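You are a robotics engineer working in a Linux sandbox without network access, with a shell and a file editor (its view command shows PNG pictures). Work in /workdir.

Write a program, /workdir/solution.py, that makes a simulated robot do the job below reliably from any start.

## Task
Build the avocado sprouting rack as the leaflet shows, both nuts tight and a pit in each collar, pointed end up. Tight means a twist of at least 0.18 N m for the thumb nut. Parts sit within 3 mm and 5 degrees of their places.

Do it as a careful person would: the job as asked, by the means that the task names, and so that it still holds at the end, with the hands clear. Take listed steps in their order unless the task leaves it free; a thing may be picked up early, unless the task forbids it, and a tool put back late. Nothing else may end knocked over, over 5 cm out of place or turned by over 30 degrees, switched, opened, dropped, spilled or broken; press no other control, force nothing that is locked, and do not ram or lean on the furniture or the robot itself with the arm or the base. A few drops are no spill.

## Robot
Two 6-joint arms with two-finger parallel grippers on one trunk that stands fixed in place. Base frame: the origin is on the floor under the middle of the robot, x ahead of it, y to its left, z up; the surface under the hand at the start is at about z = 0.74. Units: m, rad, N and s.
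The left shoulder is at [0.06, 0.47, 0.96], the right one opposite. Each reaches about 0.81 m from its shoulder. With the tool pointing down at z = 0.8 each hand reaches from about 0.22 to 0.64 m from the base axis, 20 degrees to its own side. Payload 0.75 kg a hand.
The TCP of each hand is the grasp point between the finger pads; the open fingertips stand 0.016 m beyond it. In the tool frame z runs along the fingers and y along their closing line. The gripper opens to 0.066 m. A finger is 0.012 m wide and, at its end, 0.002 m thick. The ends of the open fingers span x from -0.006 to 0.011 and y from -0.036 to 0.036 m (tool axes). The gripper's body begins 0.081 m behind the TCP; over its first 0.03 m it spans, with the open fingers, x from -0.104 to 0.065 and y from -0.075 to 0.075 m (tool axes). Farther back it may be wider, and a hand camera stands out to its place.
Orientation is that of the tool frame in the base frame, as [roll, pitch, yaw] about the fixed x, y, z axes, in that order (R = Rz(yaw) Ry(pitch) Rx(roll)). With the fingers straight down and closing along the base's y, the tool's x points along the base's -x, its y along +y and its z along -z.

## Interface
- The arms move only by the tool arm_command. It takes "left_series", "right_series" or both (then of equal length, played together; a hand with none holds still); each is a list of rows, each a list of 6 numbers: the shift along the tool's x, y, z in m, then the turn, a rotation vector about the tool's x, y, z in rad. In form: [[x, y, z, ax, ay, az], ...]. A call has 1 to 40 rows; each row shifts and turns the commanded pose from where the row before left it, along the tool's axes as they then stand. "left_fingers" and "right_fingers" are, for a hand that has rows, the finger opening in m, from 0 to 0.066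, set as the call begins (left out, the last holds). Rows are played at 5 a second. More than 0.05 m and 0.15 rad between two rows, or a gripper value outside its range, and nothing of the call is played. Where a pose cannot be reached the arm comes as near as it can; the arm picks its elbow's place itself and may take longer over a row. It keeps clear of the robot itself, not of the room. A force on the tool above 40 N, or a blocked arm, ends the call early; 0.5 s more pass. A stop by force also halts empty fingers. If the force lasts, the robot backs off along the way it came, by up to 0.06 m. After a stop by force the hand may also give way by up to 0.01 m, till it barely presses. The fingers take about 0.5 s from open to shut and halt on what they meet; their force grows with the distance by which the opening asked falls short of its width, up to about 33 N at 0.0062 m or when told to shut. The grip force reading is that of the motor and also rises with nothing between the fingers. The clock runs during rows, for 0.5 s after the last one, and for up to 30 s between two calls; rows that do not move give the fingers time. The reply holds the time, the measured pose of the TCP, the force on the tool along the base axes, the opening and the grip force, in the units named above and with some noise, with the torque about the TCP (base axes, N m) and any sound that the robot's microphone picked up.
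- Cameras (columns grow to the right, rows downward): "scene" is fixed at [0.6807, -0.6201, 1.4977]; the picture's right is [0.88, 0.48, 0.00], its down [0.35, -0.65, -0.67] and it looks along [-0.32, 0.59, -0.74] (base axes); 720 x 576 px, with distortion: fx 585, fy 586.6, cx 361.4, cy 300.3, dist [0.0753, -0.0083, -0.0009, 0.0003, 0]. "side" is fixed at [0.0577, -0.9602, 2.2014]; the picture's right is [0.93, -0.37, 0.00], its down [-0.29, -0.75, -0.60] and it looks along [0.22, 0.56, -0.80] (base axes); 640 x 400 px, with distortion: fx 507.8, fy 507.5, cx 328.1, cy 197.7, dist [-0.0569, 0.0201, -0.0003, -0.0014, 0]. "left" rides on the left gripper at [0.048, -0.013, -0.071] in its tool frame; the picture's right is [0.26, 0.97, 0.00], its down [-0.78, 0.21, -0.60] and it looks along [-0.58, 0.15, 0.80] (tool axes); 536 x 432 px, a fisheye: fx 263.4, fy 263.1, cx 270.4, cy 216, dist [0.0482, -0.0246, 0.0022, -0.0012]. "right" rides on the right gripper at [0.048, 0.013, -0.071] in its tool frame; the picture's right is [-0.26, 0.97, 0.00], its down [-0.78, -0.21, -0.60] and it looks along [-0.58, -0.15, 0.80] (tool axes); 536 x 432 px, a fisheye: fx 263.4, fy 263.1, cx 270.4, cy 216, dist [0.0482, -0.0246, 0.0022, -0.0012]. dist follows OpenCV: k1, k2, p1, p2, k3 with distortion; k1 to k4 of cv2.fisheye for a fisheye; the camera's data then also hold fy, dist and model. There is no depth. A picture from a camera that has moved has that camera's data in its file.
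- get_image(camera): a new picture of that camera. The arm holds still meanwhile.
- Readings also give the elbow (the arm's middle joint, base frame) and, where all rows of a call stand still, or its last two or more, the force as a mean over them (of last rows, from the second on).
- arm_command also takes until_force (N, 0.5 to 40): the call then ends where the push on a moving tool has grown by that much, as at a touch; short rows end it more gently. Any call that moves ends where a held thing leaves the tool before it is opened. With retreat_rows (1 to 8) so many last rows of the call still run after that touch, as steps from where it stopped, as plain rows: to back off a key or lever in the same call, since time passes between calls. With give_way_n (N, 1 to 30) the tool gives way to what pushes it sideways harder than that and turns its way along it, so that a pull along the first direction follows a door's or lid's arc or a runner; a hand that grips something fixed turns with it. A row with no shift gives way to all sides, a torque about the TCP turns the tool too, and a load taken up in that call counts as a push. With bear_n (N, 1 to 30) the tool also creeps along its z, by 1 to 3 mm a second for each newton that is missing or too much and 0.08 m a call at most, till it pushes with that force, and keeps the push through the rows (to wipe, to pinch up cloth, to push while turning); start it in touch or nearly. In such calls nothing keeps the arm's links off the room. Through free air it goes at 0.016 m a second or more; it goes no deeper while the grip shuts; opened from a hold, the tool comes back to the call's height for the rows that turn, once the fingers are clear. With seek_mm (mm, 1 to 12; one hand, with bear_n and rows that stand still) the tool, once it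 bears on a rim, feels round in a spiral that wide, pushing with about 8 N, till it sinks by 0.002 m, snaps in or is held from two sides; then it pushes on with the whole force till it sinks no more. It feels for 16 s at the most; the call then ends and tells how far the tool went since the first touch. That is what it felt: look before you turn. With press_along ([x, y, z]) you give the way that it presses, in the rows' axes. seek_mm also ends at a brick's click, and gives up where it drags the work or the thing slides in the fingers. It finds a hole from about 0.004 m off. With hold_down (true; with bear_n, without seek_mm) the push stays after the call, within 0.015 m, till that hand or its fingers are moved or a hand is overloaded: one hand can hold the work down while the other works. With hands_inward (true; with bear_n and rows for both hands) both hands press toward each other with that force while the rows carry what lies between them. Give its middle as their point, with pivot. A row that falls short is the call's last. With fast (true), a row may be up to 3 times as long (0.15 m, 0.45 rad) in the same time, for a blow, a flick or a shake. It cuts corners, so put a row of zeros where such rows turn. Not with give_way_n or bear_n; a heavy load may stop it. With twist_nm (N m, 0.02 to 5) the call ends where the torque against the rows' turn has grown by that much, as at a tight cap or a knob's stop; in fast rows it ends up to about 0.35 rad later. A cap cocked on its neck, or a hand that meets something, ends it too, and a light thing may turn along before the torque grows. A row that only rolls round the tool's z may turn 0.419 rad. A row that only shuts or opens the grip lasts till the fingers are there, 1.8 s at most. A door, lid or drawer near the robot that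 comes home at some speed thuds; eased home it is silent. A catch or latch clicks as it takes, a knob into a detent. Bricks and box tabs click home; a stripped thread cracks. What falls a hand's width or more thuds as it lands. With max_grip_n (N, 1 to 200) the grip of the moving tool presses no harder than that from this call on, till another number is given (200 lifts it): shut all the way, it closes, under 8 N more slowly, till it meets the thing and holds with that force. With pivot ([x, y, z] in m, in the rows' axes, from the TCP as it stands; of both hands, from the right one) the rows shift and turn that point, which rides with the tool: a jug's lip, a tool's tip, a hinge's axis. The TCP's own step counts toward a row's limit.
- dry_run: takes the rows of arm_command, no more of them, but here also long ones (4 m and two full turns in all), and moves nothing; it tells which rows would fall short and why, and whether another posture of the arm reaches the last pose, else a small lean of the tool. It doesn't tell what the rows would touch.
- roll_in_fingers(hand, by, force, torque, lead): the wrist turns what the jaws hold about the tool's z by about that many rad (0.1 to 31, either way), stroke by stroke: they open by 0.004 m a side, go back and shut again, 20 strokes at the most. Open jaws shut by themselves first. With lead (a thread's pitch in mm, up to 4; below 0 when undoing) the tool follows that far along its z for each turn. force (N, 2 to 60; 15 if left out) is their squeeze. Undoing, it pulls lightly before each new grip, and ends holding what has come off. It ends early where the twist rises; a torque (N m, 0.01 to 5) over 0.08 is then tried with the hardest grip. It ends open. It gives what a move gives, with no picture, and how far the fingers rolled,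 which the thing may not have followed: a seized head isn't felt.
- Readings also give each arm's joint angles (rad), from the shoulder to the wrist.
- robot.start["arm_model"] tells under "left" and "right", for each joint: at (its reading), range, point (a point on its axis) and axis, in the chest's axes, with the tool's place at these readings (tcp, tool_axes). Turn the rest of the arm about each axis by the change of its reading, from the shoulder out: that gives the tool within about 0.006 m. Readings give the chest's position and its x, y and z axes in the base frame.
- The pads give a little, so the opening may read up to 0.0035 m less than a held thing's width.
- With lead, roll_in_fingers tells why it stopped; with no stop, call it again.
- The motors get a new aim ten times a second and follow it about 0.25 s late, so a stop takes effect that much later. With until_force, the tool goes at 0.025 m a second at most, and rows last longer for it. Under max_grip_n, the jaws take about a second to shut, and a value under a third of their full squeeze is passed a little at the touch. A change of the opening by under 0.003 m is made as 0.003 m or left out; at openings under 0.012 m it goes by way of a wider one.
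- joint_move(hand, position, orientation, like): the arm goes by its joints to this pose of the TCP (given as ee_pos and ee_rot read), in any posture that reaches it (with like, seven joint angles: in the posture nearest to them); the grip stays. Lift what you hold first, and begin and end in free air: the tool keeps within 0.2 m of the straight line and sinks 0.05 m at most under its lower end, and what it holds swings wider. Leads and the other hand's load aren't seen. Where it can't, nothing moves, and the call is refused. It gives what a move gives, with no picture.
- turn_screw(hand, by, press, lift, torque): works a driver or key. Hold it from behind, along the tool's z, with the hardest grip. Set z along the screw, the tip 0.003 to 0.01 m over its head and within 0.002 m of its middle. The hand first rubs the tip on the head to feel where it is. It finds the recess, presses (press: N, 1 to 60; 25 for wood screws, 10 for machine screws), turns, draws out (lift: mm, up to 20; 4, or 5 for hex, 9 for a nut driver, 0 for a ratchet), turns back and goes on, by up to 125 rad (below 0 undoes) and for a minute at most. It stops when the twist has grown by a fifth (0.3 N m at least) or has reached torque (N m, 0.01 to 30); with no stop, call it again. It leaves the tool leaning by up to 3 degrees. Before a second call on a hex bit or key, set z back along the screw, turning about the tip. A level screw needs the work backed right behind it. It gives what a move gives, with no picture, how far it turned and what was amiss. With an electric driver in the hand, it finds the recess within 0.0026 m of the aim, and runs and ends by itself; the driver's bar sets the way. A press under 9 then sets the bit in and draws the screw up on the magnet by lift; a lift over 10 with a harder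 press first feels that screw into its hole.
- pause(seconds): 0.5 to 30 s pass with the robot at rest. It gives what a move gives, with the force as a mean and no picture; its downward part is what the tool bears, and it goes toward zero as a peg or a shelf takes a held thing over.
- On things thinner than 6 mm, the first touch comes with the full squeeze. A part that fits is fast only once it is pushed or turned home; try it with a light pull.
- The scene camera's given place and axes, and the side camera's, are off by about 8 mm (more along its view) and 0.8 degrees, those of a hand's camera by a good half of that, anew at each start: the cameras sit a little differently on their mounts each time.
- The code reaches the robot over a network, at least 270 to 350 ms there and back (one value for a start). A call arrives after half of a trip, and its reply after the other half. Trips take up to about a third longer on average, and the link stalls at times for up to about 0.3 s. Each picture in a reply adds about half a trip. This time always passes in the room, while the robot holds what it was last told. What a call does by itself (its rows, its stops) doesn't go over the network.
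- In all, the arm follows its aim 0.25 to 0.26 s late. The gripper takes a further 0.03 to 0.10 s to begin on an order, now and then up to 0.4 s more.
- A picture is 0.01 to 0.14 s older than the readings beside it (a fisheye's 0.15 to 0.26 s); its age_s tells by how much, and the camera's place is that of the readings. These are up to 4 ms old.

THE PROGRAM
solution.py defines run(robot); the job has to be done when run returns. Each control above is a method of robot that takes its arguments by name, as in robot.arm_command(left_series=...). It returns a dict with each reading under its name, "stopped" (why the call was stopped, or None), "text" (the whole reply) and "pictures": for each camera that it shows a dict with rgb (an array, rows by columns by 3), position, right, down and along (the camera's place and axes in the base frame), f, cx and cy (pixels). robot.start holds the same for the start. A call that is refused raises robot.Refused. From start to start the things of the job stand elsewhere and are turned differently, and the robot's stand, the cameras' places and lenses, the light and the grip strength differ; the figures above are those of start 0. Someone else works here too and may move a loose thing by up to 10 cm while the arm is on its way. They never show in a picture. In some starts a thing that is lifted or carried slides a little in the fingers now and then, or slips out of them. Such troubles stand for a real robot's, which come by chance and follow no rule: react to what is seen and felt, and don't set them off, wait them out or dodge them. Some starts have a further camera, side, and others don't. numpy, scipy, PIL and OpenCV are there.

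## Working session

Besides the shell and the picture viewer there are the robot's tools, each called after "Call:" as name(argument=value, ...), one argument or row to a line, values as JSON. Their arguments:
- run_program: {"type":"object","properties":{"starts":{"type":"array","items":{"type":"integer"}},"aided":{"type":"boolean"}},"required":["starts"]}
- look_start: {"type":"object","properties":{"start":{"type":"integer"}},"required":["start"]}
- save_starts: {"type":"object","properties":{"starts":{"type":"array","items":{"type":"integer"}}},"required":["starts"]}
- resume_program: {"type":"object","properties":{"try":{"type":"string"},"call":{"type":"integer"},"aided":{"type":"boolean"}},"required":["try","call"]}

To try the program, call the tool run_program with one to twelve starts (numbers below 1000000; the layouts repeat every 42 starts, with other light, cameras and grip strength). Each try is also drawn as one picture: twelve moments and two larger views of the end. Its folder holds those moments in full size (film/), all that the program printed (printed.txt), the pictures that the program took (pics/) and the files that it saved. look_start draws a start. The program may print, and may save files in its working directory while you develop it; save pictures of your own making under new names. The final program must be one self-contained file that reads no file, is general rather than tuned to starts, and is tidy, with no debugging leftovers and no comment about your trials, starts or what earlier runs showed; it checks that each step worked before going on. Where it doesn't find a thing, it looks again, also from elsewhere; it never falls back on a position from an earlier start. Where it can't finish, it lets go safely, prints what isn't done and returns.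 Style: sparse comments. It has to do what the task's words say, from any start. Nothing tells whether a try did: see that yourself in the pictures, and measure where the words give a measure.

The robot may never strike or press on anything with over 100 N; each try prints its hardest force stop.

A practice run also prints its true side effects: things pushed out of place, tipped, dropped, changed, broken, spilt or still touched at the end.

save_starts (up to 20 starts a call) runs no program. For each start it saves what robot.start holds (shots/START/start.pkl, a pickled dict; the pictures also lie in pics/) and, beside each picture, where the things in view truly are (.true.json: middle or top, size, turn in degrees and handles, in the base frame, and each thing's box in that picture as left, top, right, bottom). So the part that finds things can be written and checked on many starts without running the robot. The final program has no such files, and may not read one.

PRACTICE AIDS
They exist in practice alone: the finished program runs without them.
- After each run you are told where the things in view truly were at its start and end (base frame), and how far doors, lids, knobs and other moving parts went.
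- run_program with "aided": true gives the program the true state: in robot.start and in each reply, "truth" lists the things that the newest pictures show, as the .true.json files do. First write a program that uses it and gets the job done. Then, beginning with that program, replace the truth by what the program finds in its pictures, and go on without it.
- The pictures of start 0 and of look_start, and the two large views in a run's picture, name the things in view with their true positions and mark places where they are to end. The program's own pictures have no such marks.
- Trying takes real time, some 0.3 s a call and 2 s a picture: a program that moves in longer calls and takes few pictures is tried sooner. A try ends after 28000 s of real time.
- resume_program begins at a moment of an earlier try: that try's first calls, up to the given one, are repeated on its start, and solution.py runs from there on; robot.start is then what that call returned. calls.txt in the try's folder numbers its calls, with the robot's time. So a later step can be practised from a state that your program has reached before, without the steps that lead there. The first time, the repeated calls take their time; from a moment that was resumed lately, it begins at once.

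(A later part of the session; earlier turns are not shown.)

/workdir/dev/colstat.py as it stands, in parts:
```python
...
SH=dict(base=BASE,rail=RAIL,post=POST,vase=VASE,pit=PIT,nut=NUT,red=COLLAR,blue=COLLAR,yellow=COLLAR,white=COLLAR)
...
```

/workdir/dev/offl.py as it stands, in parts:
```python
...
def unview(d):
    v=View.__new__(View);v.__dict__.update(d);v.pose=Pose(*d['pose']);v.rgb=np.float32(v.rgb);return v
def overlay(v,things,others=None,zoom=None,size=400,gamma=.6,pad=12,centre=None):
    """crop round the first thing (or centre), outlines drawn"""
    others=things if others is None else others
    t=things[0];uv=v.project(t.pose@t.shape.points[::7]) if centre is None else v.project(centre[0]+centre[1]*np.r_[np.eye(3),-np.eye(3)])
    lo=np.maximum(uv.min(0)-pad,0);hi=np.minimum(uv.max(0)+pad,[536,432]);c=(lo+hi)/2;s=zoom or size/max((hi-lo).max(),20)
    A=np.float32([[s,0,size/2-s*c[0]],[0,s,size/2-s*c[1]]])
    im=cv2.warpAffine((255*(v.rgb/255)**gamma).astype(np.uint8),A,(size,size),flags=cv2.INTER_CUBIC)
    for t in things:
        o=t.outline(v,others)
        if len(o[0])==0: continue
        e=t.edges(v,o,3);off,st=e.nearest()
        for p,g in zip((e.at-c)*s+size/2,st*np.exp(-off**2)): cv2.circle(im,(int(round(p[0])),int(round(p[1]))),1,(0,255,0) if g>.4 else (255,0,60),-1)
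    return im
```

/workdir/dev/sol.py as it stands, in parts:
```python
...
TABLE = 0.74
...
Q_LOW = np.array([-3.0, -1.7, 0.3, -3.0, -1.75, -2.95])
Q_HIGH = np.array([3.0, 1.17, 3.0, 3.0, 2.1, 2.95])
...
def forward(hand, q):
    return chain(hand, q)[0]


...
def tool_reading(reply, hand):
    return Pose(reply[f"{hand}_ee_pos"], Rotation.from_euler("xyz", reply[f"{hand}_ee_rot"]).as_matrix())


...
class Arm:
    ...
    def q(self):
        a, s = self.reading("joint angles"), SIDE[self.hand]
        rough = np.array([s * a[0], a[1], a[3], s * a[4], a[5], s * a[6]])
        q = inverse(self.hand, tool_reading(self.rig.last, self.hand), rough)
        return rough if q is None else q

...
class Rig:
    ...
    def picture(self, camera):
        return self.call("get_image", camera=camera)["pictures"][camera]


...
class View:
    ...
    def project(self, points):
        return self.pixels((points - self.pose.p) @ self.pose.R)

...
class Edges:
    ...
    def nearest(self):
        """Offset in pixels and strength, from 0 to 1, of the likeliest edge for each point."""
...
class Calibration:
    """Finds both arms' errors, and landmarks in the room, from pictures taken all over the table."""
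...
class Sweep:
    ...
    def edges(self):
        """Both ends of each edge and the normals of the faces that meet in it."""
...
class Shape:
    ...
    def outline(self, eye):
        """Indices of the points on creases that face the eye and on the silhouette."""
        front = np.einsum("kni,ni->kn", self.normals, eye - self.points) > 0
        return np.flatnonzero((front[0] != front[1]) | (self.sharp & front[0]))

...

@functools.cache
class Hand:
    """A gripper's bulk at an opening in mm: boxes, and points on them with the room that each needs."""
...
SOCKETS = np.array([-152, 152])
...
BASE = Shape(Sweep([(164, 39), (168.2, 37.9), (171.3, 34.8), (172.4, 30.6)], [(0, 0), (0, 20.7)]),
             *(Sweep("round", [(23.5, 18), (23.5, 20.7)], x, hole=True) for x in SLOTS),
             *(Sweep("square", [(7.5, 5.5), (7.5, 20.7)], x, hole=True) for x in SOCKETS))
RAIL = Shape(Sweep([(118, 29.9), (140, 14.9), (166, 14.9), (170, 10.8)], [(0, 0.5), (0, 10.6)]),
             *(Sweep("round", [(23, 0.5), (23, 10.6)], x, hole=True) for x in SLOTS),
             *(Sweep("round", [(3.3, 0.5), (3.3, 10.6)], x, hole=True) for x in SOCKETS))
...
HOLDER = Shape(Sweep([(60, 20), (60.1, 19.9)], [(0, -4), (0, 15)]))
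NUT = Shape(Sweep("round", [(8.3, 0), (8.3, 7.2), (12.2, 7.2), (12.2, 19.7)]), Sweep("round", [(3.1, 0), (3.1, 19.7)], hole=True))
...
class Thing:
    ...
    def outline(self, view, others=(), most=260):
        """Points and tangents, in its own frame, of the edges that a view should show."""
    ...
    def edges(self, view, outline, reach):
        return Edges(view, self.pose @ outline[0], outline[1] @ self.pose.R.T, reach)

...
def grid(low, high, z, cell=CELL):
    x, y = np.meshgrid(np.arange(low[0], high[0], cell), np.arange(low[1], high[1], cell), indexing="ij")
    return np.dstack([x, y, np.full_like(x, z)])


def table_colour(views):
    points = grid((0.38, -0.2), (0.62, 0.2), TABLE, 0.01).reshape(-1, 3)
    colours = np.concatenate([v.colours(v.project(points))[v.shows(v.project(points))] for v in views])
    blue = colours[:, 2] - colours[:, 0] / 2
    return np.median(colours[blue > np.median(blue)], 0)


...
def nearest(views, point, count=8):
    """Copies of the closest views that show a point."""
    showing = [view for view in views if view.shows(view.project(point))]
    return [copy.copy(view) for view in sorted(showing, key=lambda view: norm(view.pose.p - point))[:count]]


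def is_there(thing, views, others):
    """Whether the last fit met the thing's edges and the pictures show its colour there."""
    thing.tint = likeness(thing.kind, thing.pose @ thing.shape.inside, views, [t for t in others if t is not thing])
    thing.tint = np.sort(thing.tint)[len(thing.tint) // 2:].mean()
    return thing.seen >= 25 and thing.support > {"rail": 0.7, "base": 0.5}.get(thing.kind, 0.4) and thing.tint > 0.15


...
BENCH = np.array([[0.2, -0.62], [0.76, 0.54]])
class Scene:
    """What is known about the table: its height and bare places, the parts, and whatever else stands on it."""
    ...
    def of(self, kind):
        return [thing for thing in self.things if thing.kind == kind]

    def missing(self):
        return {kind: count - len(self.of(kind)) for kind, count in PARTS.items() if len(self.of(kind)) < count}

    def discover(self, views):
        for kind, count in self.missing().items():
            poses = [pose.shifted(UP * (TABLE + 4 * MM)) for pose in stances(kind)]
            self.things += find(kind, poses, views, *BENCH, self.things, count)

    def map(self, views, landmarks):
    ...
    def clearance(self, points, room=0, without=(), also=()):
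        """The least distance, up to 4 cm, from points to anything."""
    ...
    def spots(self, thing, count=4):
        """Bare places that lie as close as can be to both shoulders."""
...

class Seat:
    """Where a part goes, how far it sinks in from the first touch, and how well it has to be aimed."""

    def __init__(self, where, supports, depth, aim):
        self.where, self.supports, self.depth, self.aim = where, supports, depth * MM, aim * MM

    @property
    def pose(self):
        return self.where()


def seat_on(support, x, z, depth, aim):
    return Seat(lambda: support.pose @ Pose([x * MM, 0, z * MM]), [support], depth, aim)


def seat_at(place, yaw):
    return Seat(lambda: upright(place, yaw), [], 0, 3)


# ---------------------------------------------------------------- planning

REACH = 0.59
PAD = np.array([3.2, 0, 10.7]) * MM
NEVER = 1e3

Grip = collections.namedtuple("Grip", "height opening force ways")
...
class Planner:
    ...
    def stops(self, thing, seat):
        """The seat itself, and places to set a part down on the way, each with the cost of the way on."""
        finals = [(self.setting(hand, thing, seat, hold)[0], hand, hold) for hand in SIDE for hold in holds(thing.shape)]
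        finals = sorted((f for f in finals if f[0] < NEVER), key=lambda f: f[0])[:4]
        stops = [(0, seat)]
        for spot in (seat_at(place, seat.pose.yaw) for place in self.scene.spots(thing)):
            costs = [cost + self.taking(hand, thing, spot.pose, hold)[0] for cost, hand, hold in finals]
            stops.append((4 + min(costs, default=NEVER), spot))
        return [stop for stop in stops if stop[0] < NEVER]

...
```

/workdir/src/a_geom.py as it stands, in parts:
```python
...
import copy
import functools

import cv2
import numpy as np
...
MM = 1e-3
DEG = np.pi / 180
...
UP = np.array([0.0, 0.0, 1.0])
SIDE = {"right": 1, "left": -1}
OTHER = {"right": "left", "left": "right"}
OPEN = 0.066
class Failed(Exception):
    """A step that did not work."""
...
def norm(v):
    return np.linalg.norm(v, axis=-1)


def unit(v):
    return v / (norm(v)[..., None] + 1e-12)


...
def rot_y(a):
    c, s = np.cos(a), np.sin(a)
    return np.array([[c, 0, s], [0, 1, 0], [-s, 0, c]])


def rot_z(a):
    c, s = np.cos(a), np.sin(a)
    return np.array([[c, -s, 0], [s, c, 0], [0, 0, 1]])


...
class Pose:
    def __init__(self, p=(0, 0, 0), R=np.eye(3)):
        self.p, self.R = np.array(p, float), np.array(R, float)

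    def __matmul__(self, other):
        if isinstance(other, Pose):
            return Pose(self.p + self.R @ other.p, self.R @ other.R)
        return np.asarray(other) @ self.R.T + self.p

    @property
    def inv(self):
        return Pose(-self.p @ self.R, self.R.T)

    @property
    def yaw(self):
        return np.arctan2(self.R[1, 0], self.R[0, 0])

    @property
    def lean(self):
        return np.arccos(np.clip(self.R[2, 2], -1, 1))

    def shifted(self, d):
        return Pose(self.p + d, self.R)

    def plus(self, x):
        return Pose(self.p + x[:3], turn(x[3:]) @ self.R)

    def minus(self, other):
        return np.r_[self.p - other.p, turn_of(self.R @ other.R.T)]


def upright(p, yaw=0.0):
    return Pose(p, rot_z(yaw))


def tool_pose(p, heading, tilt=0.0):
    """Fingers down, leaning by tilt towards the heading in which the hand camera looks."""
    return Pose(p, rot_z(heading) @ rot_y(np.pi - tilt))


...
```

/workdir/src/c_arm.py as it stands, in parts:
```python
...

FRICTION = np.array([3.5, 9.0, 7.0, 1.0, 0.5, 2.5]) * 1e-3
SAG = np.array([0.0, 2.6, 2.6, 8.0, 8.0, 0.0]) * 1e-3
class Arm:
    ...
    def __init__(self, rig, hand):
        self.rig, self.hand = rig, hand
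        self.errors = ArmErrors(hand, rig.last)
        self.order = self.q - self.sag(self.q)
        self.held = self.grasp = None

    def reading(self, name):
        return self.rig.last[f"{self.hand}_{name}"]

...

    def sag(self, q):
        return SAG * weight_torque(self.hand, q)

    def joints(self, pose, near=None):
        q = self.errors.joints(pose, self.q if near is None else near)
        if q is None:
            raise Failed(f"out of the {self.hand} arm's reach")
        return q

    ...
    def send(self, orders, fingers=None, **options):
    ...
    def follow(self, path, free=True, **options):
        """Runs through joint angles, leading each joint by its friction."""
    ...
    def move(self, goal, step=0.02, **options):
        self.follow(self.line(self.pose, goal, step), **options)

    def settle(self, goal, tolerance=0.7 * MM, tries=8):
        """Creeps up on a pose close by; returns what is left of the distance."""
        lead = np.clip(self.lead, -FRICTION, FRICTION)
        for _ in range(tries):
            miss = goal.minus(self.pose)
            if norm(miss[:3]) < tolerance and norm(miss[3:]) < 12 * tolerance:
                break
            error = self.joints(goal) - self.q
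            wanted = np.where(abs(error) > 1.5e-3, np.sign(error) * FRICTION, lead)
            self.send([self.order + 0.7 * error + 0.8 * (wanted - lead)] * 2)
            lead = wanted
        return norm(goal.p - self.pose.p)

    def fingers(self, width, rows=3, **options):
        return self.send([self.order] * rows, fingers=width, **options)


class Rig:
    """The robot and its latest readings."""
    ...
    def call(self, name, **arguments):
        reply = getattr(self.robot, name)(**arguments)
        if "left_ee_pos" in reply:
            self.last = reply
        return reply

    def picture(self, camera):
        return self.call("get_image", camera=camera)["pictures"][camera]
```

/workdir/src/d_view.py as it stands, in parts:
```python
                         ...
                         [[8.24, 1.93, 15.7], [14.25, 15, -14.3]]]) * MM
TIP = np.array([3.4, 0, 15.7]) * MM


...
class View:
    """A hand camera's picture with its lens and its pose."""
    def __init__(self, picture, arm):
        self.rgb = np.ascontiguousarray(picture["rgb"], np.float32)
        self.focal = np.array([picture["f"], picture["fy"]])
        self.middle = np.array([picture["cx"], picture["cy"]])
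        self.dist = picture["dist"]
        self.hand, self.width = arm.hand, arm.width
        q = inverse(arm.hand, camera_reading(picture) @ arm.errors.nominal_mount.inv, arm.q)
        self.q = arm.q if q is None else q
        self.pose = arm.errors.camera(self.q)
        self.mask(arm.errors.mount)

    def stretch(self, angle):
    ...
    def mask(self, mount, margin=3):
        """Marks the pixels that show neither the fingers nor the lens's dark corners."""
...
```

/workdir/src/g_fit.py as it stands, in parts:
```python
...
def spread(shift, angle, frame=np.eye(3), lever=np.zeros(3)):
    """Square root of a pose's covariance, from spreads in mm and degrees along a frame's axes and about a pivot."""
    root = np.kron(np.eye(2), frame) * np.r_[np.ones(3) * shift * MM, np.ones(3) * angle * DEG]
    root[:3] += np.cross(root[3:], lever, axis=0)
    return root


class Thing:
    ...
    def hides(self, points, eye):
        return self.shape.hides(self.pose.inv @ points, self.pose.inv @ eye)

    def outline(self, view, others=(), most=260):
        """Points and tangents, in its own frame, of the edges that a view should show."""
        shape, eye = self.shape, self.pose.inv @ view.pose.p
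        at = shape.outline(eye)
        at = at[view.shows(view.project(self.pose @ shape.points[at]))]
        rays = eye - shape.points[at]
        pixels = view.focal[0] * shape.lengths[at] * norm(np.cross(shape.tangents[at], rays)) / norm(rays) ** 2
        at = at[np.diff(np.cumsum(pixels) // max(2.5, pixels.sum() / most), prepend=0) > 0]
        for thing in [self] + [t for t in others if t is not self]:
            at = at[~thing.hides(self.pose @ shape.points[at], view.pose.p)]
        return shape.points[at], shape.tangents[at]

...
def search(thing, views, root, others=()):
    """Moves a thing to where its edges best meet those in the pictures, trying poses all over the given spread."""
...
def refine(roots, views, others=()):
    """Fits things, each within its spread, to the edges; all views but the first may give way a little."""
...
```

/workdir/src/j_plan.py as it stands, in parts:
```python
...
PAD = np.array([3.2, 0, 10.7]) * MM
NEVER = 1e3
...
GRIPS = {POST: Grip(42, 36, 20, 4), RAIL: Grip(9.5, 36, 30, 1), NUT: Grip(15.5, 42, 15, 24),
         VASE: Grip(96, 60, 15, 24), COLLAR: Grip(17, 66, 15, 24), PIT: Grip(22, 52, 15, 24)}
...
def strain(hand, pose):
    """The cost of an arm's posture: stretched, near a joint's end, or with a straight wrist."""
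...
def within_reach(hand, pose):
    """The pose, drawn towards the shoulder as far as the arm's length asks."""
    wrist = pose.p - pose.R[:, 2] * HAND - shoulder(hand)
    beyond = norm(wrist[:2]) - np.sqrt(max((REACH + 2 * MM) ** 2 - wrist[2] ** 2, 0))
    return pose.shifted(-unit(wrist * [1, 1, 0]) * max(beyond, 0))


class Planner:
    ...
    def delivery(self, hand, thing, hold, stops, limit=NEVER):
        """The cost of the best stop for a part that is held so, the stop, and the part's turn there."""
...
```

View /workdir/tmp/a.png

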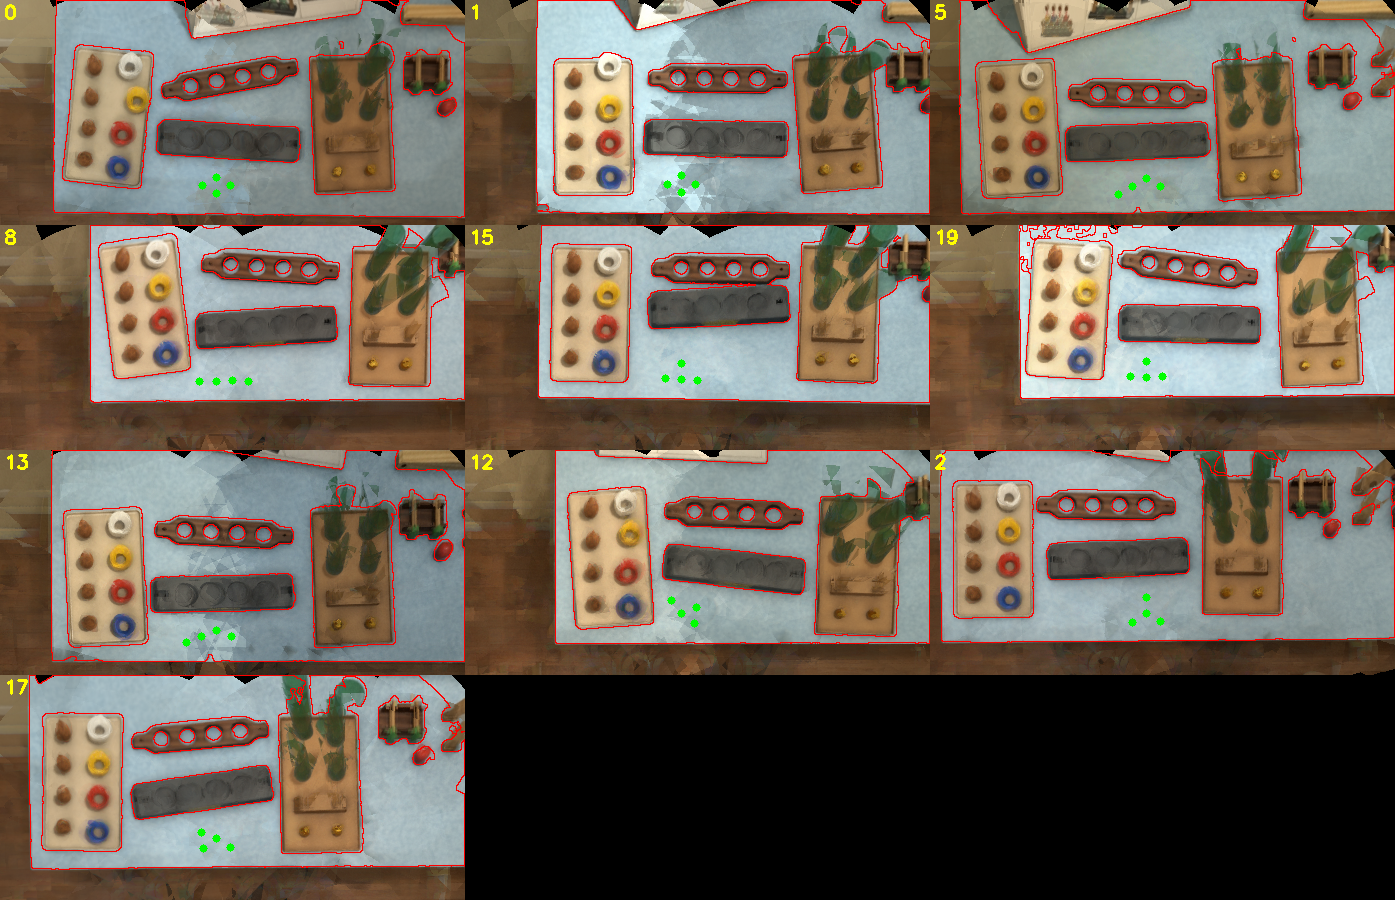

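```bash
cd /workdir && python3 - <<'EOF'
s=open('/workdir/src/c_arm.py').read()
s=s.replace('''        self.held = self.grasp = None
''','''        self.held = self.hold = self.white = None
''').replace('''    def sag(self, q):''','''    @property
    def body(self):
        return Thing("hand", Hand(round(self.width / MM)), self.pose)

    def bulk(self):
        """Points on the hand and on what it holds, in the tool frame, and the room that each needs."""
        hand = self.body.shape
        load = self.hold.inv @ self.held.shape.hull if self.held else np.zeros((0, 3))
        return np.vstack([hand.points, load]), np.r_[hand.room, np.zeros(len(load))]

    def sag(self, q):''')
i=s.index('    def settle(');j=s.index('    def fingers(')
s=s[:i]+'''    def settle(self, goal, tolerance, points=TIP[None], tries=8):
        """Creeps up on a pose close by, till points of the tool are level with it within the tolerance."""
        lead = np.clip(self.lead, -FRICTION, FRICTION)
        for _ in range(tries):
            if norm((goal @ points - self.pose @ points) * [1, 1, 0.35]).max() < tolerance:
                break
            error = self.joints(goal) - self.q
            wanted = np.where(abs(error) > 1.5e-3, np.sign(error) * FRICTION, lead)
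            self.send([self.order + 0.7 * error + 0.8 * (wanted - lead)] * 2)
            lead = wanted
        say('      settled', _, ((self.pose @ points - goal @ points) / MM).round(1).ravel())  # dev

    def relax(self):
        """Stops pressing, without moving."""
        self.send([self.q - self.sag(self.q) + np.clip(self.lead, -FRICTION, FRICTION) * 0.3] * 2)

'''+s[j:]
s=s.replace('''            self.last = reply
        return reply
''','''            self.last = reply
            for arm in self.arms.values():
                if arm.held:
                    arm.held.pose = arm.pose @ arm.hold.inv
        return reply
''')
s=s.replace('''FRICTION = np''','''TIP = np.array([3.4, 0, 15.7]) * MM
FRICTION = np''',1)
open('/workdir/src/c_arm.py','w').write(s)
s=open('/workdir/src/d_view.py').read()
s=s.replace('TIP = np.array([3.4, 0, 15.7]) * MM\n','').replace("self.hand, self.width = arm.hand, arm.width","self.hand, self.width, self.white = arm.hand, arm.width, arm.white")
open('/workdir/src/d_view.py','w').write(s)
s=open('/workdir/src/j_plan.py').read()
s=s.rstrip()+'''

    def route(self, arm, goal, other):
        """Joint angles that lead up, across and down to a pose."""
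        points, room = arm.bulk()
        obstacles = dict(without=[arm.held], also=[other.body])
        best = (-NEVER, None)
        near = norm(goal.p - arm.pose.p) < 0.03 and norm(goal.minus(arm.pose)[3:]) < 0.2
        for level in (0, 0.135, 0.16, 0.19, 0.22, 0.1, 0.07)[0 if near else 1:]:
            ends = []
            for pose in (arm.pose, goal):
                rise = max(self.scene.table + level - (pose @ points)[:, 2].min(), 0)
                ups = [within_reach(arm.hand, pose.shifted(UP * z)) for z in np.linspace(0, rise, 1 + int(rise / 0.02 + 0.9))]
                ends.append([arm.errors.joints(up, None) for up in ups])
            if any(q is None for end in ends for q in end):
                continue
            ends[0] = [arm.q] + ends[0][1:]
            across = np.linspace(ends[0][-1], ends[1][-1], 2 + int(abs(ends[0][-1] - ends[1][-1]) @ [12, 9, 7, 4, 4, 4]))
            path = [*ends[0], *across[1:-1], *ends[1][::-1]]
            gaps = np.array([self.scene.clearance(arm.errors.tool(q) @ points, room, **obstacles) for q in path])
            steps = np.arange(len(path))
            wanted = np.minimum(0.016, np.minimum(gaps[0] + 4 * MM * steps, gaps[-1] + 4 * MM * steps[::-1]) - 2 * MM)
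            if (gaps - wanted).min() > best[0] and gaps[1:].min() > min(gaps[0], MM):
                best = (gaps - wanted).min(), path[1:]
            if best[0] >= 0:
                break
        if best[1] is None:
            raise Failed(f"the {arm.hand} hand finds no free way")
        say(f'    route {arm.hand} level {level} slack {best[0] / MM:.0f} rows {len(path)}')  # dev
        return best[1]

    def viewpoint(self, arm, points, subjects=(), hands=(), eyes=(), slope=30):
        """A tool pose from which the hand camera sees points from close by, and across the lines from other eyes."""
        mount, centre, options = arm.errors.mount, points.mean(0), []
        for dip, droop in itertools.product((15, 30, 45, 60), (-15, 0, 15)):
            level = tool_pose((0, 0, 0), 0, (54 - dip + droop) * DEG).R
            aim = np.arctan2(*(level @ mount.R[:, 2])[1::-1])
            for bearing, distance in itertools.product(np.arange(0, 360, 20) * DEG, (0.15, 0.18, 0.22, 0.28)):
                sight, R = rot_z(bearing) @ rot_y(dip * DEG)[:, 0], rot_z(bearing - aim) @ level
                pose = Pose(centre - distance * sight - R @ mount.p, R)
                alike = sum((sight @ unit(centre - eye)) ** 2 for eye in eyes)
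                cost = strain(arm.hand, pose) + distance / 0.05 + ((dip - slope) / 20) ** 2 + abs(droop) / 40 + 4 * alike
                options.append((cost, pose))
        best, bulk = (NEVER, None), Hand(66)
        for cost, pose in sorted(options, key=lambda o: o[0]):
            if cost >= best[0]:
                break
            if self.scene.clearance(pose @ bulk.points, bulk.room, also=hands) > 0.018:
                blocks = [t for t in self.scene.things if t not in subjects] + list(hands[:1])
                hidden = np.any([t.hides(points, pose @ mount.p) for t in blocks], 0).mean()
                best = min(best, (cost + 10 * hidden, pose), key=lambda b: b[0])
        if best[1] is None:
            raise Failed(f"the {arm.hand} hand finds no place to look from")
        return best[1]


'''
open('/workdir/src/j_plan.py','w').write(s)
s=open('/workdir/src/a_geom.py').read()
s=s.replace("import functools\n","import functools\nimport itertools\n")
open('/workdir/src/a_geom.py','w').write(s)
EOF
cat > src/k_job.py <<'EOF'
# ---------------------------------------------------------------- the job

# Tool poses (x, y towards the own side, z, heading, tilt) from which each hand surveys the table.
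SURVEY = [(0.33, 0.17, 1.0, 0, 0), (0.33, 0.36, 0.98, 0, 0), (0.4, 0.42, 0.97, 50, 15), (0.52, 0.36, 0.98, -40, 10),
          (0.52, 0.25, 0.97, 10, 30), (0.4, 0.22, 0.96, 90, 0), (0.42, 0.1, 0.96, 120, 5), (0.45, 0.02, 0.95, 50, 35),
          (0.36, 0.0, 0.95, 10, 20), (0.34, 0.08, 0.95, -45, 0), (0.3, 0.2, 0.95, -90, 0), (0.3, 0.3, 0.95, -20, 25),
          (0.3, 0.28, 1.05, 40, -20), (0.45, 0.33, 0.95, 150, 0), (0.4, 0.15, 0.94, 70, 40), (0.34, 0.33, 1.0, 30, 0)]


def ring(pose, radius, z=0.0):
    a = np.arange(8) * np.pi / 4
    return pose @ np.c_[radius * np.cos(a), radius * np.sin(a), np.full(8, z)]


class Job:
    def __init__(self, robot):
        self.rig, self.scene = Rig(robot), Scene()
        self.arms, self.planner = self.rig.arms, Planner(self.scene)

    def other(self, arm):
        return self.arms[OTHER[arm.hand]]

    def travel(self, arm, goal, **options):
        arm.follow(self.planner.route(arm, goal, self.other(arm)), **options)

    def park(self, arm):
        home = tool_pose([0.3, -0.38 * SIDE[arm.hand], 1.02], 0)
        if norm(home.minus(arm.pose)) > 0.03:
            self.travel(arm, home, fingers=OPEN)

    def look(self, arm):
        view = View(self.rig.picture(arm.hand), arm)
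        view.blocked = self.other(arm).body
        return view

    def survey(self):
        for arm in self.arms.values():
            arm.move(tool_pose([*arm.pose.p[:2], max(1.02, arm.pose.p[2])], 0))
            self.park(arm)
        views = []
        for hand, arm in self.arms.items():
            for x, y, z, heading, tilt in SURVEY:
                arm.move(tool_pose([x, -SIDE[hand] * y, z], SIDE[hand] * heading * DEG, tilt * DEG), 0.03)
                views.append(self.look(arm))
            self.park(arm)
        landmarks = Calibration(views, {hand: arm.errors for hand, arm in self.arms.items()}).points
        for hand, arm in self.arms.items():
            own = [view for view in views if view.hand == hand]
            arm.white = table_colour(own)
            for view in own:
                view.white = arm.white
        self.scene.discover(views)
        if self.scene.missing():
            raise Failed(f"parts not found: {self.scene.missing()}")
        self.scene.map(views, landmarks)

    def fit(self, roots, views):
        """Updates things from fresh pictures; what stands in the rack goes along with the base."""
        things, before = self.scene.things, {thing: thing.pose for thing in roots}
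        views = [copy.copy(view) for view in views]
        for thing, root in roots.items():
            search(thing, views, root, things)
        refine(roots, views, things)
        lost = [thing for thing in roots if not is_there(thing, views, things)]
        show(roots, before, views, things)  # dev
        for thing in lost:
            thing.pose = before[thing]
        return lost

    def measure(self, arm, seat, watcher=None):
        """Finds how the held part sits in the fingers and where its seat is."""
        views = [self.look(a) for a in (arm, watcher) if a]
        thing, tool = arm.held, arm.errors.tool(views[0].q)
        thing.pose = tool @ arm.hold.inv
        roots = {support: spread([1.5, 1.5, 1], [0.2, 0.2, 0.4] if support.shape in (BASE, RAIL) else 0.7) for support in seat.supports}
        roots[thing] = spread([2, 0.7, 2], [1, 3, 1], tool.R, thing.pose.p - tool @ PAD)
        lost = self.fit(roots, views)
        arm.hold = thing.pose.inv @ tool
        if lost:
            raise Failed(f"the {lost[0].kind} is not where it should be")

    def pick(self, arm, thing, hold):
        grip = GRIPS[thing.shape]
        tool = thing.pose @ hold
        above = (thing.pose @ thing.shape.hull)[:, 2].max() + 0.022 - (tool @ TIP)[2]
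        self.travel(arm, within_reach(arm.hand, tool.shifted(UP * above)), fingers=OPEN)
        if self.fit({thing: spread([2.5, 2.5, 0.7], [0.5, 0.5, 1.5])}, [self.look(arm)]):
            raise Failed(f"the {thing.kind} is not where it was")
        tool = thing.pose @ hold
        arm.move(tool.shifted(UP * (above - 0.015)), 0.01, fingers=grip.opening * MM)
        arm.settle(tool.shifted(UP * (above - 0.015)), 2 * MM, tries=3)
        arm.move(tool.shifted(UP * 2 * MM), 0.008)
        arm.settle(tool.shifted(UP * MM), 0.9 * MM, tries=5)
        arm.fingers(0, 6, max_grip_n=grip.force)
        say('    shut', arm.width, arm.reading('grip_force'), ((arm.pose.p - tool.p) / MM).round(1))  # dev
        if arm.width < 0.012:
            raise Failed(f"the fingers missed the {thing.kind}")
        off = (arm.pose.inv @ (tool @ PAD))[1]
        arm.held, arm.hold = thing, thing.pose.inv @ arm.pose @ Pose([0, off, 0])
        depth, thing.seat = thing.seat.depth if thing.seat else 0, None
        arm.move(arm.pose.shifted(UP * (0.025 + depth)), 0.005)

    def deliver(self, arm, stops):
        thing = arm.held
        cost, seat, turned = self.planner.delivery(arm.hand, thing, arm.hold, stops)
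        if seat is None:
            raise Failed(f"the {thing.kind} cannot be set down as it is held")
        say(f'  deliver {thing.kind} by {arm.hand} to', (seat.pose.p / MM).round(), f'cost {cost:.1f}')  # dev

        def goal(height):
            return (seat.pose @ turned @ arm.hold).shifted(UP * height)

        self.travel(arm, goal(seat.depth + 0.012))
        watcher = self.watch(arm, seat, goal) if seat.supports else None
        self.measure(arm, seat, watcher)
        self.insert(arm, seat, goal, watcher)
        self.release(arm)
        thing.pose = seat.pose @ turned
        views = [self.look(a) for a in (arm, watcher) if a]
        lost = self.fit({thing: spread([1.5, 1.5, 2], 2)}, views)
        off = thing.pose.minus(seat.pose @ turned)
        say('  placed off', (off[:3] / MM).round(1), (off[3:] / DEG).round(1))  # dev
        if watcher:
            self.park(watcher)
        if lost:
            raise Failed(f"the {thing.kind} did not stay where it was set")
        if seat.supports:
            thing.seat = seat

    def watch(self, arm, seat, goal):
        """Brings the free hand to where it sees the part go in."""
        thing, watcher = arm.held, self.other(arm)
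        hands = [Thing("hand", Hand(GRIPS[thing.shape].opening), goal(z)) for z in (seat.depth + 0.005, 0, seat.depth + 0.05)]
        if thing.shape is RAIL:
            place = seat.pose @ Pose([-np.sign(arm.hold.p[0] + SIDE[arm.hand] * MM) * SOCKETS[1] * MM, 0, 0])
        else:
            place = seat.pose
        points = np.vstack([ring(place, min(thing.shape.box[1, 1], 0.02), seat.depth + z) for z in (2 * MM, 0.02)])
        eyes = [] if thing.shape is RAIL else [goal(seat.depth) @ arm.errors.mount.p]
        self.travel(watcher, self.planner.viewpoint(watcher, points, [thing, *seat.supports], hands, eyes), fingers=OPEN)
        return watcher

    def insert(self, arm, seat, goal, watcher):
        thing = arm.held
        feet = np.array([[x * MM, 0, 0] for x in (SOCKETS if thing.shape is RAIL else [0])])
        for attempt in range(5):
            if seat.supports:
                arm.move(goal(seat.depth + 5 * MM), 0.005)
                arm.settle(goal(seat.depth + 5 * MM), 2 * seat.aim, arm.hold.inv @ feet, 3)
                self.measure(arm, seat, watcher)
            arm.settle(goal(seat.depth + 3 * MM), seat.aim, arm.hold.inv @ feet)
            for height in [seat.depth - 7 * MM] * int(seat.depth > 0.01) + [-2.5 * MM]:
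                arm.move(goal(height), 0.003, free=False)
                behind = (arm.pose @ PAD - goal(max(height, 0)) @ PAD)
                say(f'    sunk to {height / MM:.0f}:', (behind / MM).round(1), arm.reading('contact_force'))  # dev
                if behind[2] > 4.5 * MM:
                    break
            arm.relax()
            if not seat.supports:
                return
            self.measure(arm, seat, watcher)
            gap = (thing.pose @ feet)[:, 2] - seat.pose.p[2]
            say('    gap', (gap / MM).round(1))  # dev
            if gap.max() < 2.5 * MM:
                return
        raise Failed(f"the {thing.kind} does not go in")

    def release(self, arm):
        thing, arm.held = arm.held, None
        arm.fingers(GRIPS[thing.shape].opening * MM)
        above = (thing.pose @ thing.shape.hull)[:, 2].max() + 0.01 - (arm.pose @ TIP)[2]
        arm.move(within_reach(arm.hand, arm.pose.shifted(UP * above)), 0.008)
        arm.move(within_reach(arm.hand, arm.pose.shifted(UP * 0.012)), fingers=OPEN)

    def bring(self, kind, seat):
        loose = [thing for thing in self.scene.of(kind) if not thing.seat]
        thing = min(loose, key=lambda t: t.pose.p[0] + 0.2 * abs(t.pose.p[1]))
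        for attempt in range(3):
            checkpoint(self)  # dev
            stops = self.planner.stops(thing, seat)
            cost, hand, hold = self.planner.pick(thing, stops)
            say(f'pick {kind} by {hand} cost {cost:.1f} tilt {180 - hold.lean / DEG:.0f} heading {(thing.pose @ hold).yaw / DEG % 360 - 180:.0f}')  # dev
            arm = self.arms[hand]
            self.park(self.other(arm))
            self.pick(arm, thing, hold)
            self.deliver(arm, stops)
            if thing.seat:
                return thing
        raise Failed(f"the {kind} is not in its place")

    def seats(self):
        """The leaflet's steps in their order; each seat is worked out when its turn has come."""
        base, placed = self.scene.of("base")[0], self.placed
        for x in SOCKETS:
            yield ("post", x), seat_on(base, x, 6.5, 15, 0.7)
        posts = [placed["post", x] for x in SOCKETS]
        yield ("rail", 0), Seat(lambda: across(*(post.pose @ [0, 0, 0.075] for post in posts)), posts, 22, 0.8)

    def build(self):
        if not self.scene.things:
            self.survey()
            self.placed = {}
        for (kind, x), seat in self.seats():
            if (kind, x) not in self.placed:
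                self.placed[kind, x] = self.bring(kind, seat)
        checkpoint(self)  # dev


def across(a, b):
    return upright((a + b) / 2, np.arctan2(*(b - a)[1::-1]))


EOF
python3 - <<'EOF'
s=open('/workdir/src/g_fit.py').read()
s=s.replace("for thing in [self] + [t for t in others if t is not self]:","for thing in [self, view.blocked] + [t for t in others if t is not self]:")
open('/workdir/src/g_fit.py','w').write(s)
s=open('/workdir/src/d_view.py').read()
s=s.replace("        self.mask(arm.errors.mount)\n","        self.blocked = arm.rig.arms[OTHER[arm.hand]].body\n        self.mask(arm.errors.mount)\n")
open('/workdir/src/d_view.py','w').write(s)
s=open('/workdir/src/k_job.py').read()
s=s.replace('''        view = View(self.rig.picture(arm.hand), arm)
        view.blocked = self.other(arm).body
        return view
''','''        return View(self.rig.picture(arm.hand), arm)
''')
open('/workdir/src/k_job.py','w').write(s)
s=open('/workdir/dev/offl.py').read()
s=s.replace("v.rgb=np.float32(v.rgb);return v","v.rgb=np.float32(v.rgb);v.blocked=Thing('hand',Hand(66),Pose([0,0,5]));return v")
open('/workdir/dev/offl.py','w').write(s)
EOF
python3 -c "import cloudpickle" ; python3 -c "import dill"
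```

```text
Traceback (most recent call last):
  File "<string>", line 1, in <module>
    import cloudpickle
ModuleNotFoundError: No module named 'cloudpickle'
Traceback (most recent call last):
  File "<string>", line 1, in <module>
    import dill
ModuleNotFoundError: No module named 'dill'
```

```bash
cd /workdir && python3 - <<'EOF'
s=open('/workdir/src/i_scene.py').read()
i=s.index('class Seat:')
s=s[:i]+'''class Seat:
    """Where a part goes in the rack, given as a point of each thing that bears it."""

    def __init__(self, base, anchors, depth, aim):
        self.base, self.anchors, self.supports = base, anchors, list(anchors)
        self.depth, self.aim = depth * MM, aim * MM

    @property
    def pose(self):
        points = [thing.pose @ (np.array(point) * MM) for thing, point in self.anchors.items()]
        along = self.base.pose.R.T @ (points[-1] - points[0])
        yaw = np.arctan2(along[1], along[0]) if norm(along) > 0.1 else 0
        return Pose(np.mean(points, 0), self.base.pose.R @ rot_z(yaw))


class Spot:
    """A place on the table where a part waits for the other hand, or for a better hold."""

    supports, depth, aim = (), 0, 3 * MM

    def __init__(self, pose):
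        self.pose = pose


'''
open('/workdir/src/i_scene.py','w').write(s)
s=open('/workdir/src/j_plan.py').read()
s=s.replace("for spot in (seat_at(place, seat.pose.yaw) for place in self.scene.spots(thing)):","for spot in (Spot(Pose(place, seat.pose.R)) for place in self.scene.spots(thing)):")
open('/workdir/src/j_plan.py','w').write(s)
s=open('/workdir/src/k_job.py').read()
s=s.replace("seat_on(base, x, 6.5, 15, 0.7)","Seat(base, {base: (x, 0, 6.5)}, 15, 0.7)").replace("Seat(lambda: across(*(post.pose @ [0, 0, 0.075] for post in posts)), posts, 22, 0.8)","Seat(base, dict.fromkeys(posts, (0, 0, 75)), 22, 0.8)")
s=s[:s.index('def across(')]
open('/workdir/src/k_job.py','w').write(s)
s=open('/workdir/src/f_shapes.py').read()
s=s.replace("@functools.cache\nclass Hand:","class Gripper:").rstrip()+'''


gripper = functools.cache(Gripper)


'''
open('/workdir/src/f_shapes.py','w').write(s)
import re,glob
for f in glob.glob('/workdir/src/*.py')+['/workdir/dev/offl.py']:
    s=open(f).read();t=re.sub(r'\bHand\(','gripper(',s)
    if t!=s: open(f,'w').write(t)
EOF
cat > dev/hooks.py <<'EOF'
import pickle,os,time,sys,traceback
np.set_printoptions(precision=4,suppress=True,linewidth=200)
class DEV: out=None;robot=None;n=0;t0=time.time();last=None
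def say(*a):
    if DEV.out: print(*a,file=DEV.out,flush=True)
class Recorder:
    def __init__(s,robot,n=0):
        s._r=robot; s.start=robot.start; s.Refused=robot.Refused; s.n=n; s.f=open('calls.log','w')
    def __getattr__(s,n):
        def f(**k):
            r=getattr(s._r,n)(**k); s.n+=1
            if n!='get_image': print(s.n,n,{a:(len(b) if 'series' in a else b) for a,b in k.items()},'|',' '.join(l for l in r['text'].split('\n') if not l.startswith(('chest','left_elbow','right_elbow')) and 'allow a turn' not in l),file=s.f,flush=True)
            extra=[l for l in r['text'].split('\n') if n!='get_image' and not l.startswith(('chest','left_','right_','t:')) and 'allow a turn' not in l]
            if r.get('stopped') or extra: say(f'   [#{s.n} {n}]',r.get('stopped'),extra)
            return r
        return f
def _names(): return {k:v for k,v in globals().items() if isinstance(v,Shape) or (isinstance(v,type) and v.__module__==Pose.__module__)}
class _P(pickle.Pickler):
    def persistent_id(s,o):
        if isinstance(o,Recorder): return 'robot'
        if isinstance(o,Gripper): return 'gripper'
        if isinstance(o,(Shape,type)):
            for k,v in _names().items():
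                if v is o: return k
class _U(pickle.Unpickler):
    def persistent_load(s,k): return DEV.robot if k=='robot' else gripper(66) if k=='gripper' else globals()[k]
def dump(o,path):
    with open(path,'wb') as f:_P(f).dump(o)
def undump(path): return _U(open(path,'rb')).load()
def checkpoint(job):
    if not DEV.robot: return
    os.makedirs('ck',exist_ok=True);dump(job,f'ck/{DEV.robot.n}.pkl');say(f'--- checkpoint {DEV.robot.n} t={job.rig.last["t"]} real={time.time()-DEV.t0:.0f}')
def overlay(v,things,others,size=400,gamma=.7,centre=None,radius=None):
    t=things[-1];c=t.middle if centre is None else centre;r=radius or norm(t.shape.box[1]-t.shape.box[0])/2+.008
    uv=v.project(c+r*np.r_[np.eye(3),-np.eye(3)])
    lo=np.maximum(uv.min(0),0);hi=np.minimum(uv.max(0),[536,432]);c=(lo+hi)/2;s=size/max((hi-lo).max(),20)
    A=np.float32([[s,0,size/2-s*c[0]],[0,s,size/2-s*c[1]]])
    im=cv2.warpAffine((255*(v.rgb/255)**gamma).astype(np.uint8),A,(size,size),flags=cv2.INTER_CUBIC)
    for t in things:
        o=t.outline(v,others)
        if len(o[0])==0: continue
        e=t.edges(v,o,3);off,st=e.nearest()
        for p,g in zip((e.at-c)*s+size/2,st*np.exp(-off**2)): cv2.circle(im,(int(round(p[0])),int(round(p[1]))),1,(0,255,0) if g>.4 else (255,0,60),-1)
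    return im
def show(roots,before,views,things):
    if not DEV.robot: return
    n=DEV.robot.n;os.makedirs('ov',exist_ok=True)
    r=lambda v:' '.join(f'{x:.1f}' for x in v)
    say(f'      fit#{n}',' | '.join(f'{t.kind} {t.support:.2f}/{t.seen}/{t.tint:.2f} [{r((t.middle-before[t]@t.shape.box.mean(0))/MM)}] [{r(t.pose.minus(before[t])[3:]/DEG)}]' for t in roots))
    cv2.imwrite(f'ov/{n}.jpg',np.hstack([overlay(v,list(roots),things) for v in views[:4]])[...,::-1])
    W=[copy.copy(v) for v in views]
    for v in W: v.rgb=v.rgb.astype(np.uint8)
    dump((roots,before,W,things),f'ov/{n}.pkl')
def begin(robot):
    DEV.out=open('out.txt','w');DEV.t0=time.time()
    if robot.start['t']>0:
        tr,n=open('/workdir/dev/resume.txt').read().split();DEV.robot=Recorder(robot,int(n));job=undump(f'/workdir/runs/{tr}/ck/{n}.pkl');job.rig.last={**job.rig.last,**robot.start}
    else: DEV.robot=Recorder(robot);job=Job(DEV.robot)
    return job
EOF
cat > dev/t_job.py <<'EOF'
def run(robot):
    job=begin(robot)
    try: job.build()
    except Exception: say(traceback.format_exc());print(traceback.format_exc()[-300:])
EOF
cat > dev/build.py <<'EOF'
"""build.py [devfile]: src/*.py + dev/hooks.py + tail -> solution.py; `build.py final` strips the dev lines"""
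import glob,sys
s=''.join(open(f).read() for f in sorted(glob.glob('/workdir/src/*.py'))).rstrip()+'\n'
hooks=open('/workdir/dev/hooks.py').read()
open('/workdir/dev/sol.py','w').write(s+'\n\n'+hooks)
if sys.argv[1:]==['final']: s=''.join(l for l in s.splitlines(True) if not l.rstrip().endswith('# dev'))
else: s+='\n\n'+hooks+''.join('\n\n'+open(f).read() for f in (sys.argv[1:] or ['/workdir/dev/t_job.py']))
open('/workdir/solution.py','w').write(s)
EOF
python3 - <<'EOF'
s=open('/workdir/dev/offl.py').read()
s=s[:s.index('def overlay')]
open('/workdir/dev/offl.py','w').write(s)
EOF
python3 dev/build.py
cat > dev/fake.py <<'EOF'
"""kinematic dry run of the whole job on truth layouts"""
from offl import *
import sol,json
from colstat import SH
KIND={'slate':'base','walnut':'rail','rack':'post','glass':'vase','avocado':'pit'}
class Fake:
    Refused=Exception
    def __init__(s,start): s.start=start;s.last=dict(start);s.n=0;s.rows=0;s.pose={h:tool_reading(start,h) for h in SIDE}
    def arm_command(s,**k):
        s.n+=1;r=s.last=dict(s.last)
        for h in SIDE:
            if h+'_series' not in k: continue
            a=s.job.arms[h];s.rows+=len(k[h+'_series']);q=a.order+a.sag(a.order)-np.clip(a.lead,-FRICTION,FRICTION)*0;T=forward(h,q)
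            if (q<Q_LOW).any() or (q>Q_HIGH).any(): print('LIMIT',q)
            r[h+'_ee_pos']=T.p;r[h+'_ee_rot']=Rotation.from_matrix(T.R).as_euler('xyz');g=SIDE[h];r[h+'_joint angles']=[g*q[0],q[1],0,q[2],g*q[3],q[4],g*q[5]]
            if h+'_fingers' in k: r[h+'_grip_width']=k[h+'_fingers'] or s.job.width
        r['stopped']=None;return r
class Dry(Job):
    def look(s,arm): v=View.__new__(View);v.q=arm.q;return v
    def fit(s,roots,views,*a,**k): return []
    def pick(s,arm,thing,hold): s.width=max(.02,2*thing.shape.box[1,1] if thing.shape is not RAIL else 0);Job.pick(s,arm,thing,hold)
def setup(n):
    st=pickle.load(open(f'/workdir/shots/{n}/start.pkl','rb'));R=Fake(st);J=R.job=Dry(R);S=J.scene
    for t in json.load(open(f'/workdir/shots/{n}/pics/000_scene.true.json'))['things']+sum((json.load(open(f'/workdir/shots/{n}/pics/000_{c}.true.json'))['things'] for c in SIDE),[]):
        k=t['name'].split()[0];k=KIND.get(k,k)
        if k in SH and all(norm(u.pose.p[:2]-t['centre'][:2])>.01 for u in S.things): S.things.append(Thing(k,SH[k],upright([*t['centre'][:2],t['foot_top_z'][0]],t['yaw']*DEG)))
    for t in S.of('post'): S.things.append(Thing('nut',NUT,upright([*(t.pose@[0,-.07,0])[:2],.744])))
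    a,b=(p.pose for p in S.of('post'));S.things.append(Thing('holder',HOLDER,upright((a.p+b.p)/2,np.arctan2(*(b.p-a.p)[1::-1]))))
    base=S.of('base')[0].pose;G=grid(*BENCH,TABLE);edge=min(base.p[0]-.15,.32)
    S.bare=np.maximum(np.minimum(G[...,0]-edge,.17-abs(G[...,1]-base.p[1])),0)
    J.placed={}
    for a in J.arms.values(): a.move(tool_pose([*a.pose.p[:2],1.02],0));J.park(a)
    return J,R
def one(n):
    sol.FRICTION[:]=1e-6
    J,R=setup(n);sol.DEV.out=open(f'/workdir/tmp/dry{n}.txt','w');t=time.time();miss=J.scene.missing()
    try: J.build();res='ok'
    except Failed as e: res=str(e)
    L=open(f'/workdir/tmp/dry{n}.txt').read().split('\n')
    return f'{n} {miss or ""} {res} {time.time()-t:.0f}s calls {R.n} rows {R.rows} minslack {min(int(l.split()[5]) for l in L if "route" in l)} '+' '.join('{}{}:{}/{}'.format(w[1][:2],w[3][0].upper(),w[7],w[5]) for w in (l.split() for l in L if l.startswith('pick')))
if __name__=='__main__':
    from multiprocessing import Pool
    for r in Pool(2).imap(one,list(map(int,sys.argv[1:])) or range(20)): print(r,flush=True)
EOF
cd dev; export OMP_NUM_THREADS=1 OPENBLAS_NUM_THREADS=1; python3 fake.py 0 && cat ../tmp/dry0.txt | grep -v -e settled -e sunk
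```

```text
0  ok 2s calls 63 rows 675 minslack 2 poR:10/4.5 poL:10/0.2 poR:0/0.0 raR:30/7.5
pick post by right cost 4.5 tilt 10 heading 3
    route right level 0.135 slack 17 rows 12
    shut 0.02 0.1 [-0.1 -0.1  2. ]
  deliver post by right to [295.  -0. 740.] cost 4.4
    route right level 0.135 slack 2 rows 34
  placed off [0. 0. 0.] [0. 0. 0.]
pick post by left cost 0.2 tilt 10 heading -93
    route right level 0.135 slack 17 rows 29
    route left level 0.135 slack 17 rows 30
    shut 0.02 0.0 [-0.   0.1  1.9]
  deliver post by left to [417. 128. 746.] cost 0.1
    route left level 0.135 slack 2 rows 24
    route right level 0.135 slack 10 rows 36
    gap [-2.6]
  placed off [0. 0. 0.] [0. 0. 0.]
    route right level 0.135 slack 7 rows 36
pick post by right cost 0.0 tilt 0 heading 3
    route left level 0.135 slack 17 rows 23
    route right level 0.135 slack 17 rows 11
    shut 0.02 0.1 [-0.1 -0.   2. ]
  deliver post by right to [ 401. -176.  746.] cost 0.0
    route right level 0.135 slack 2 rows 25
    route left level 0.135 slack 10 rows 38
    gap [-2.6]
  placed off [0. 0. 0.] [0. 0. 0.]
    route left level 0.135 slack 5 rows 38
pick rail by right cost 7.5 tilt 30 heading 11
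    route right level 0.135 slack 4 rows 19
    shut 0.02 0.1 [-0.1 -0.1  1.9]
  deliver rail by right to [409. -24. 821.] cost 0.8
    route right level 0.135 slack 2 rows 23
    route left level 0.135 slack 17 rows 21
    gap [-2.7 -2.5]
  placed off [0. 0. 0.] [0. 0. 0.]
    route left level 0.135 slack 17 rows 21
```

Call:
run_program(
  starts=[0],
  aided=true,
)

```text
start 0: the program ran to its end; ended at 238 s after 78 calls; force stops 0; side effects: sprout post0 is still touched; picture: runs/013_start0/film.png
truly, at the start (base frame, m): slate rack base middle [0.409, -0.024, 0.751], turned -93.0 degrees; walnut rail middle [0.563, -0.025, 0.746], turned -79.0 degrees; rack post middle [0.403, -0.293, 0.797], turned -87.0 degrees; rack post middle [0.408, -0.373, 0.797], turned -87.0 degrees; glass vase middle [0.483, -0.286, 0.799], turned 3.0 degrees; yellow pit collar middle [0.503, 0.206, 0.754], turned 115.0 degrees; avocado pit middle [0.358, 0.332, 0.766], turned -5.0 degrees; glass vase middle [0.488, -0.371, 0.799], turned 3.0 degrees; blue pit collar middle [0.34, 0.249, 0.754], turned -5.0 degrees; avocado pit middle [0.433, 0.326, 0.766], turned -5.0 degrees; glass vase middle [0.552, -0.271, 0.799], turned -86.0 degrees; white pit collar middle [0.585, 0.226, 0.754], turned -5.0 degrees; avocado pit middle [0.508, 0.319, 0.766], turned -5.0 degrees; glass vase middle [0.573, -0.366, 0.799], turned 3.0 degrees; red pit collar middle [0.422, 0.241, 0.754], turned -5.0 degrees; avocado pit middle [0.582, 0.312, 0.766], turned -5.0 degrees
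truly, at the end (base frame, m): slate rack base middle [0.409, -0.024, 0.751], turned -93.0 degrees; walnut rail middle [0.563, -0.025, 0.746], turned -79.0 degrees; rack post middle [0.297, 0.008, 0.8], turned -2.0 degrees; rack post middle [0.408, -0.373, 0.797], turned -87.0 degrees; glass vase middle [0.483, -0.286, 0.799], turned 3.0 degrees; yellow pit collar middle [0.503, 0.206, 0.754], turned 115.0 degrees; avocado pit middle [0.358, 0.332, 0.766], turned -5.0 degrees; glass vase middle [0.488, -0.371, 0.799], turned 3.0 degrees; blue pit collar middle [0.34, 0.249, 0.754], turned -5.0 degrees; avocado pit middle [0.433, 0.326, 0.766], turned -5.0 degrees; glass vase middle [0.552, -0.271, 0.799], turned -86.0 degrees; white pit collar middle [0.585, 0.226, 0.754], turned -5.0 degrees; avocado pit middle [0.508, 0.319, 0.766], turned -5.0 degrees; glass vase middle [0.572, -0.366, 0.799], turned 3.0 degrees; red pit collar middle [0.422, 0.241, 0.754], turned -5.0 degrees; avocado pit middle [0.582, 0.312, 0.766], turned -5.0 degrees
~~~~~^^^^^^^^^^^^
  File "solution.py", line 1309, in deliver
    self.measure(arm, seat, watcher)
    ~~~~~~~~~~~~^^^^^^^^^^^^^^^^^^^^
  File "solution.py", line 1274, in measure
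    raise Failed(f"the {lost[0].kind} is not where it should be")
<run_path>.Failed: the post is not where it should be
```

```bash
cd /workdir && cat runs/013_start0/out.txt | cut -c1-260
```

```text
    route right level 0.135 slack 17 rows 20
    route left level 0.135 slack 17 rows 18
    route right level 0.135 slack 17 rows 7
    route left level 0.135 slack 17 rows 8
--- checkpoint 70 t=190.4 real=131
pick post by right cost 4.5 tilt 0 heading 2
    route right level 0.135 slack 17 rows 12
      fit#72 post 0.58/121/0.82 [-0.6 0.9 1.3] [-0.2 0.2 0.1]
      settled 0 [ 0.9 -0.2  1.5]
      settled 0 [ 0.1 -0.1  2.4]
    shut 0.0191 18.2 [-0.3 -0.3  2.5]
  deliver post by right to [293.  -0. 740.] cost 4.5
    route right level 0.135 slack 2 rows 36
      fit#78 post 0.52/137/0.11 [-0.0 0.3 -0.5] [-0.5 -0.1 -0.3]
Traceback (most recent call last):
  File "solution.py", line 1466, in run
    try: job.build()
         ~~~~~~~~~^^
  File "solution.py", line 1399, in build
    self.placed[kind, x] = self.bring(kind, seat)
                           ~~~~~~~~~~^^^^^^^^^^^^
  File "solution.py", line 1380, in bring
    self.deliver(arm, stops)
    ~~~~~~~~~~~~^^^^^^^^^^^^
  File "solution.py", line 1309, in deliver
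    self.measure(arm, seat, watcher)
    ~~~~~~~~~~~~^^^^^^^^^^^^^^^^^^^^
  File "solution.py", line 1274, in measure
    raise Failed(f"the {lost[0].kind} is not where it should be")
<run_path>.Failed: the post is not where it should be
```

View /workdir/runs/013_start0/ov/78.jpg

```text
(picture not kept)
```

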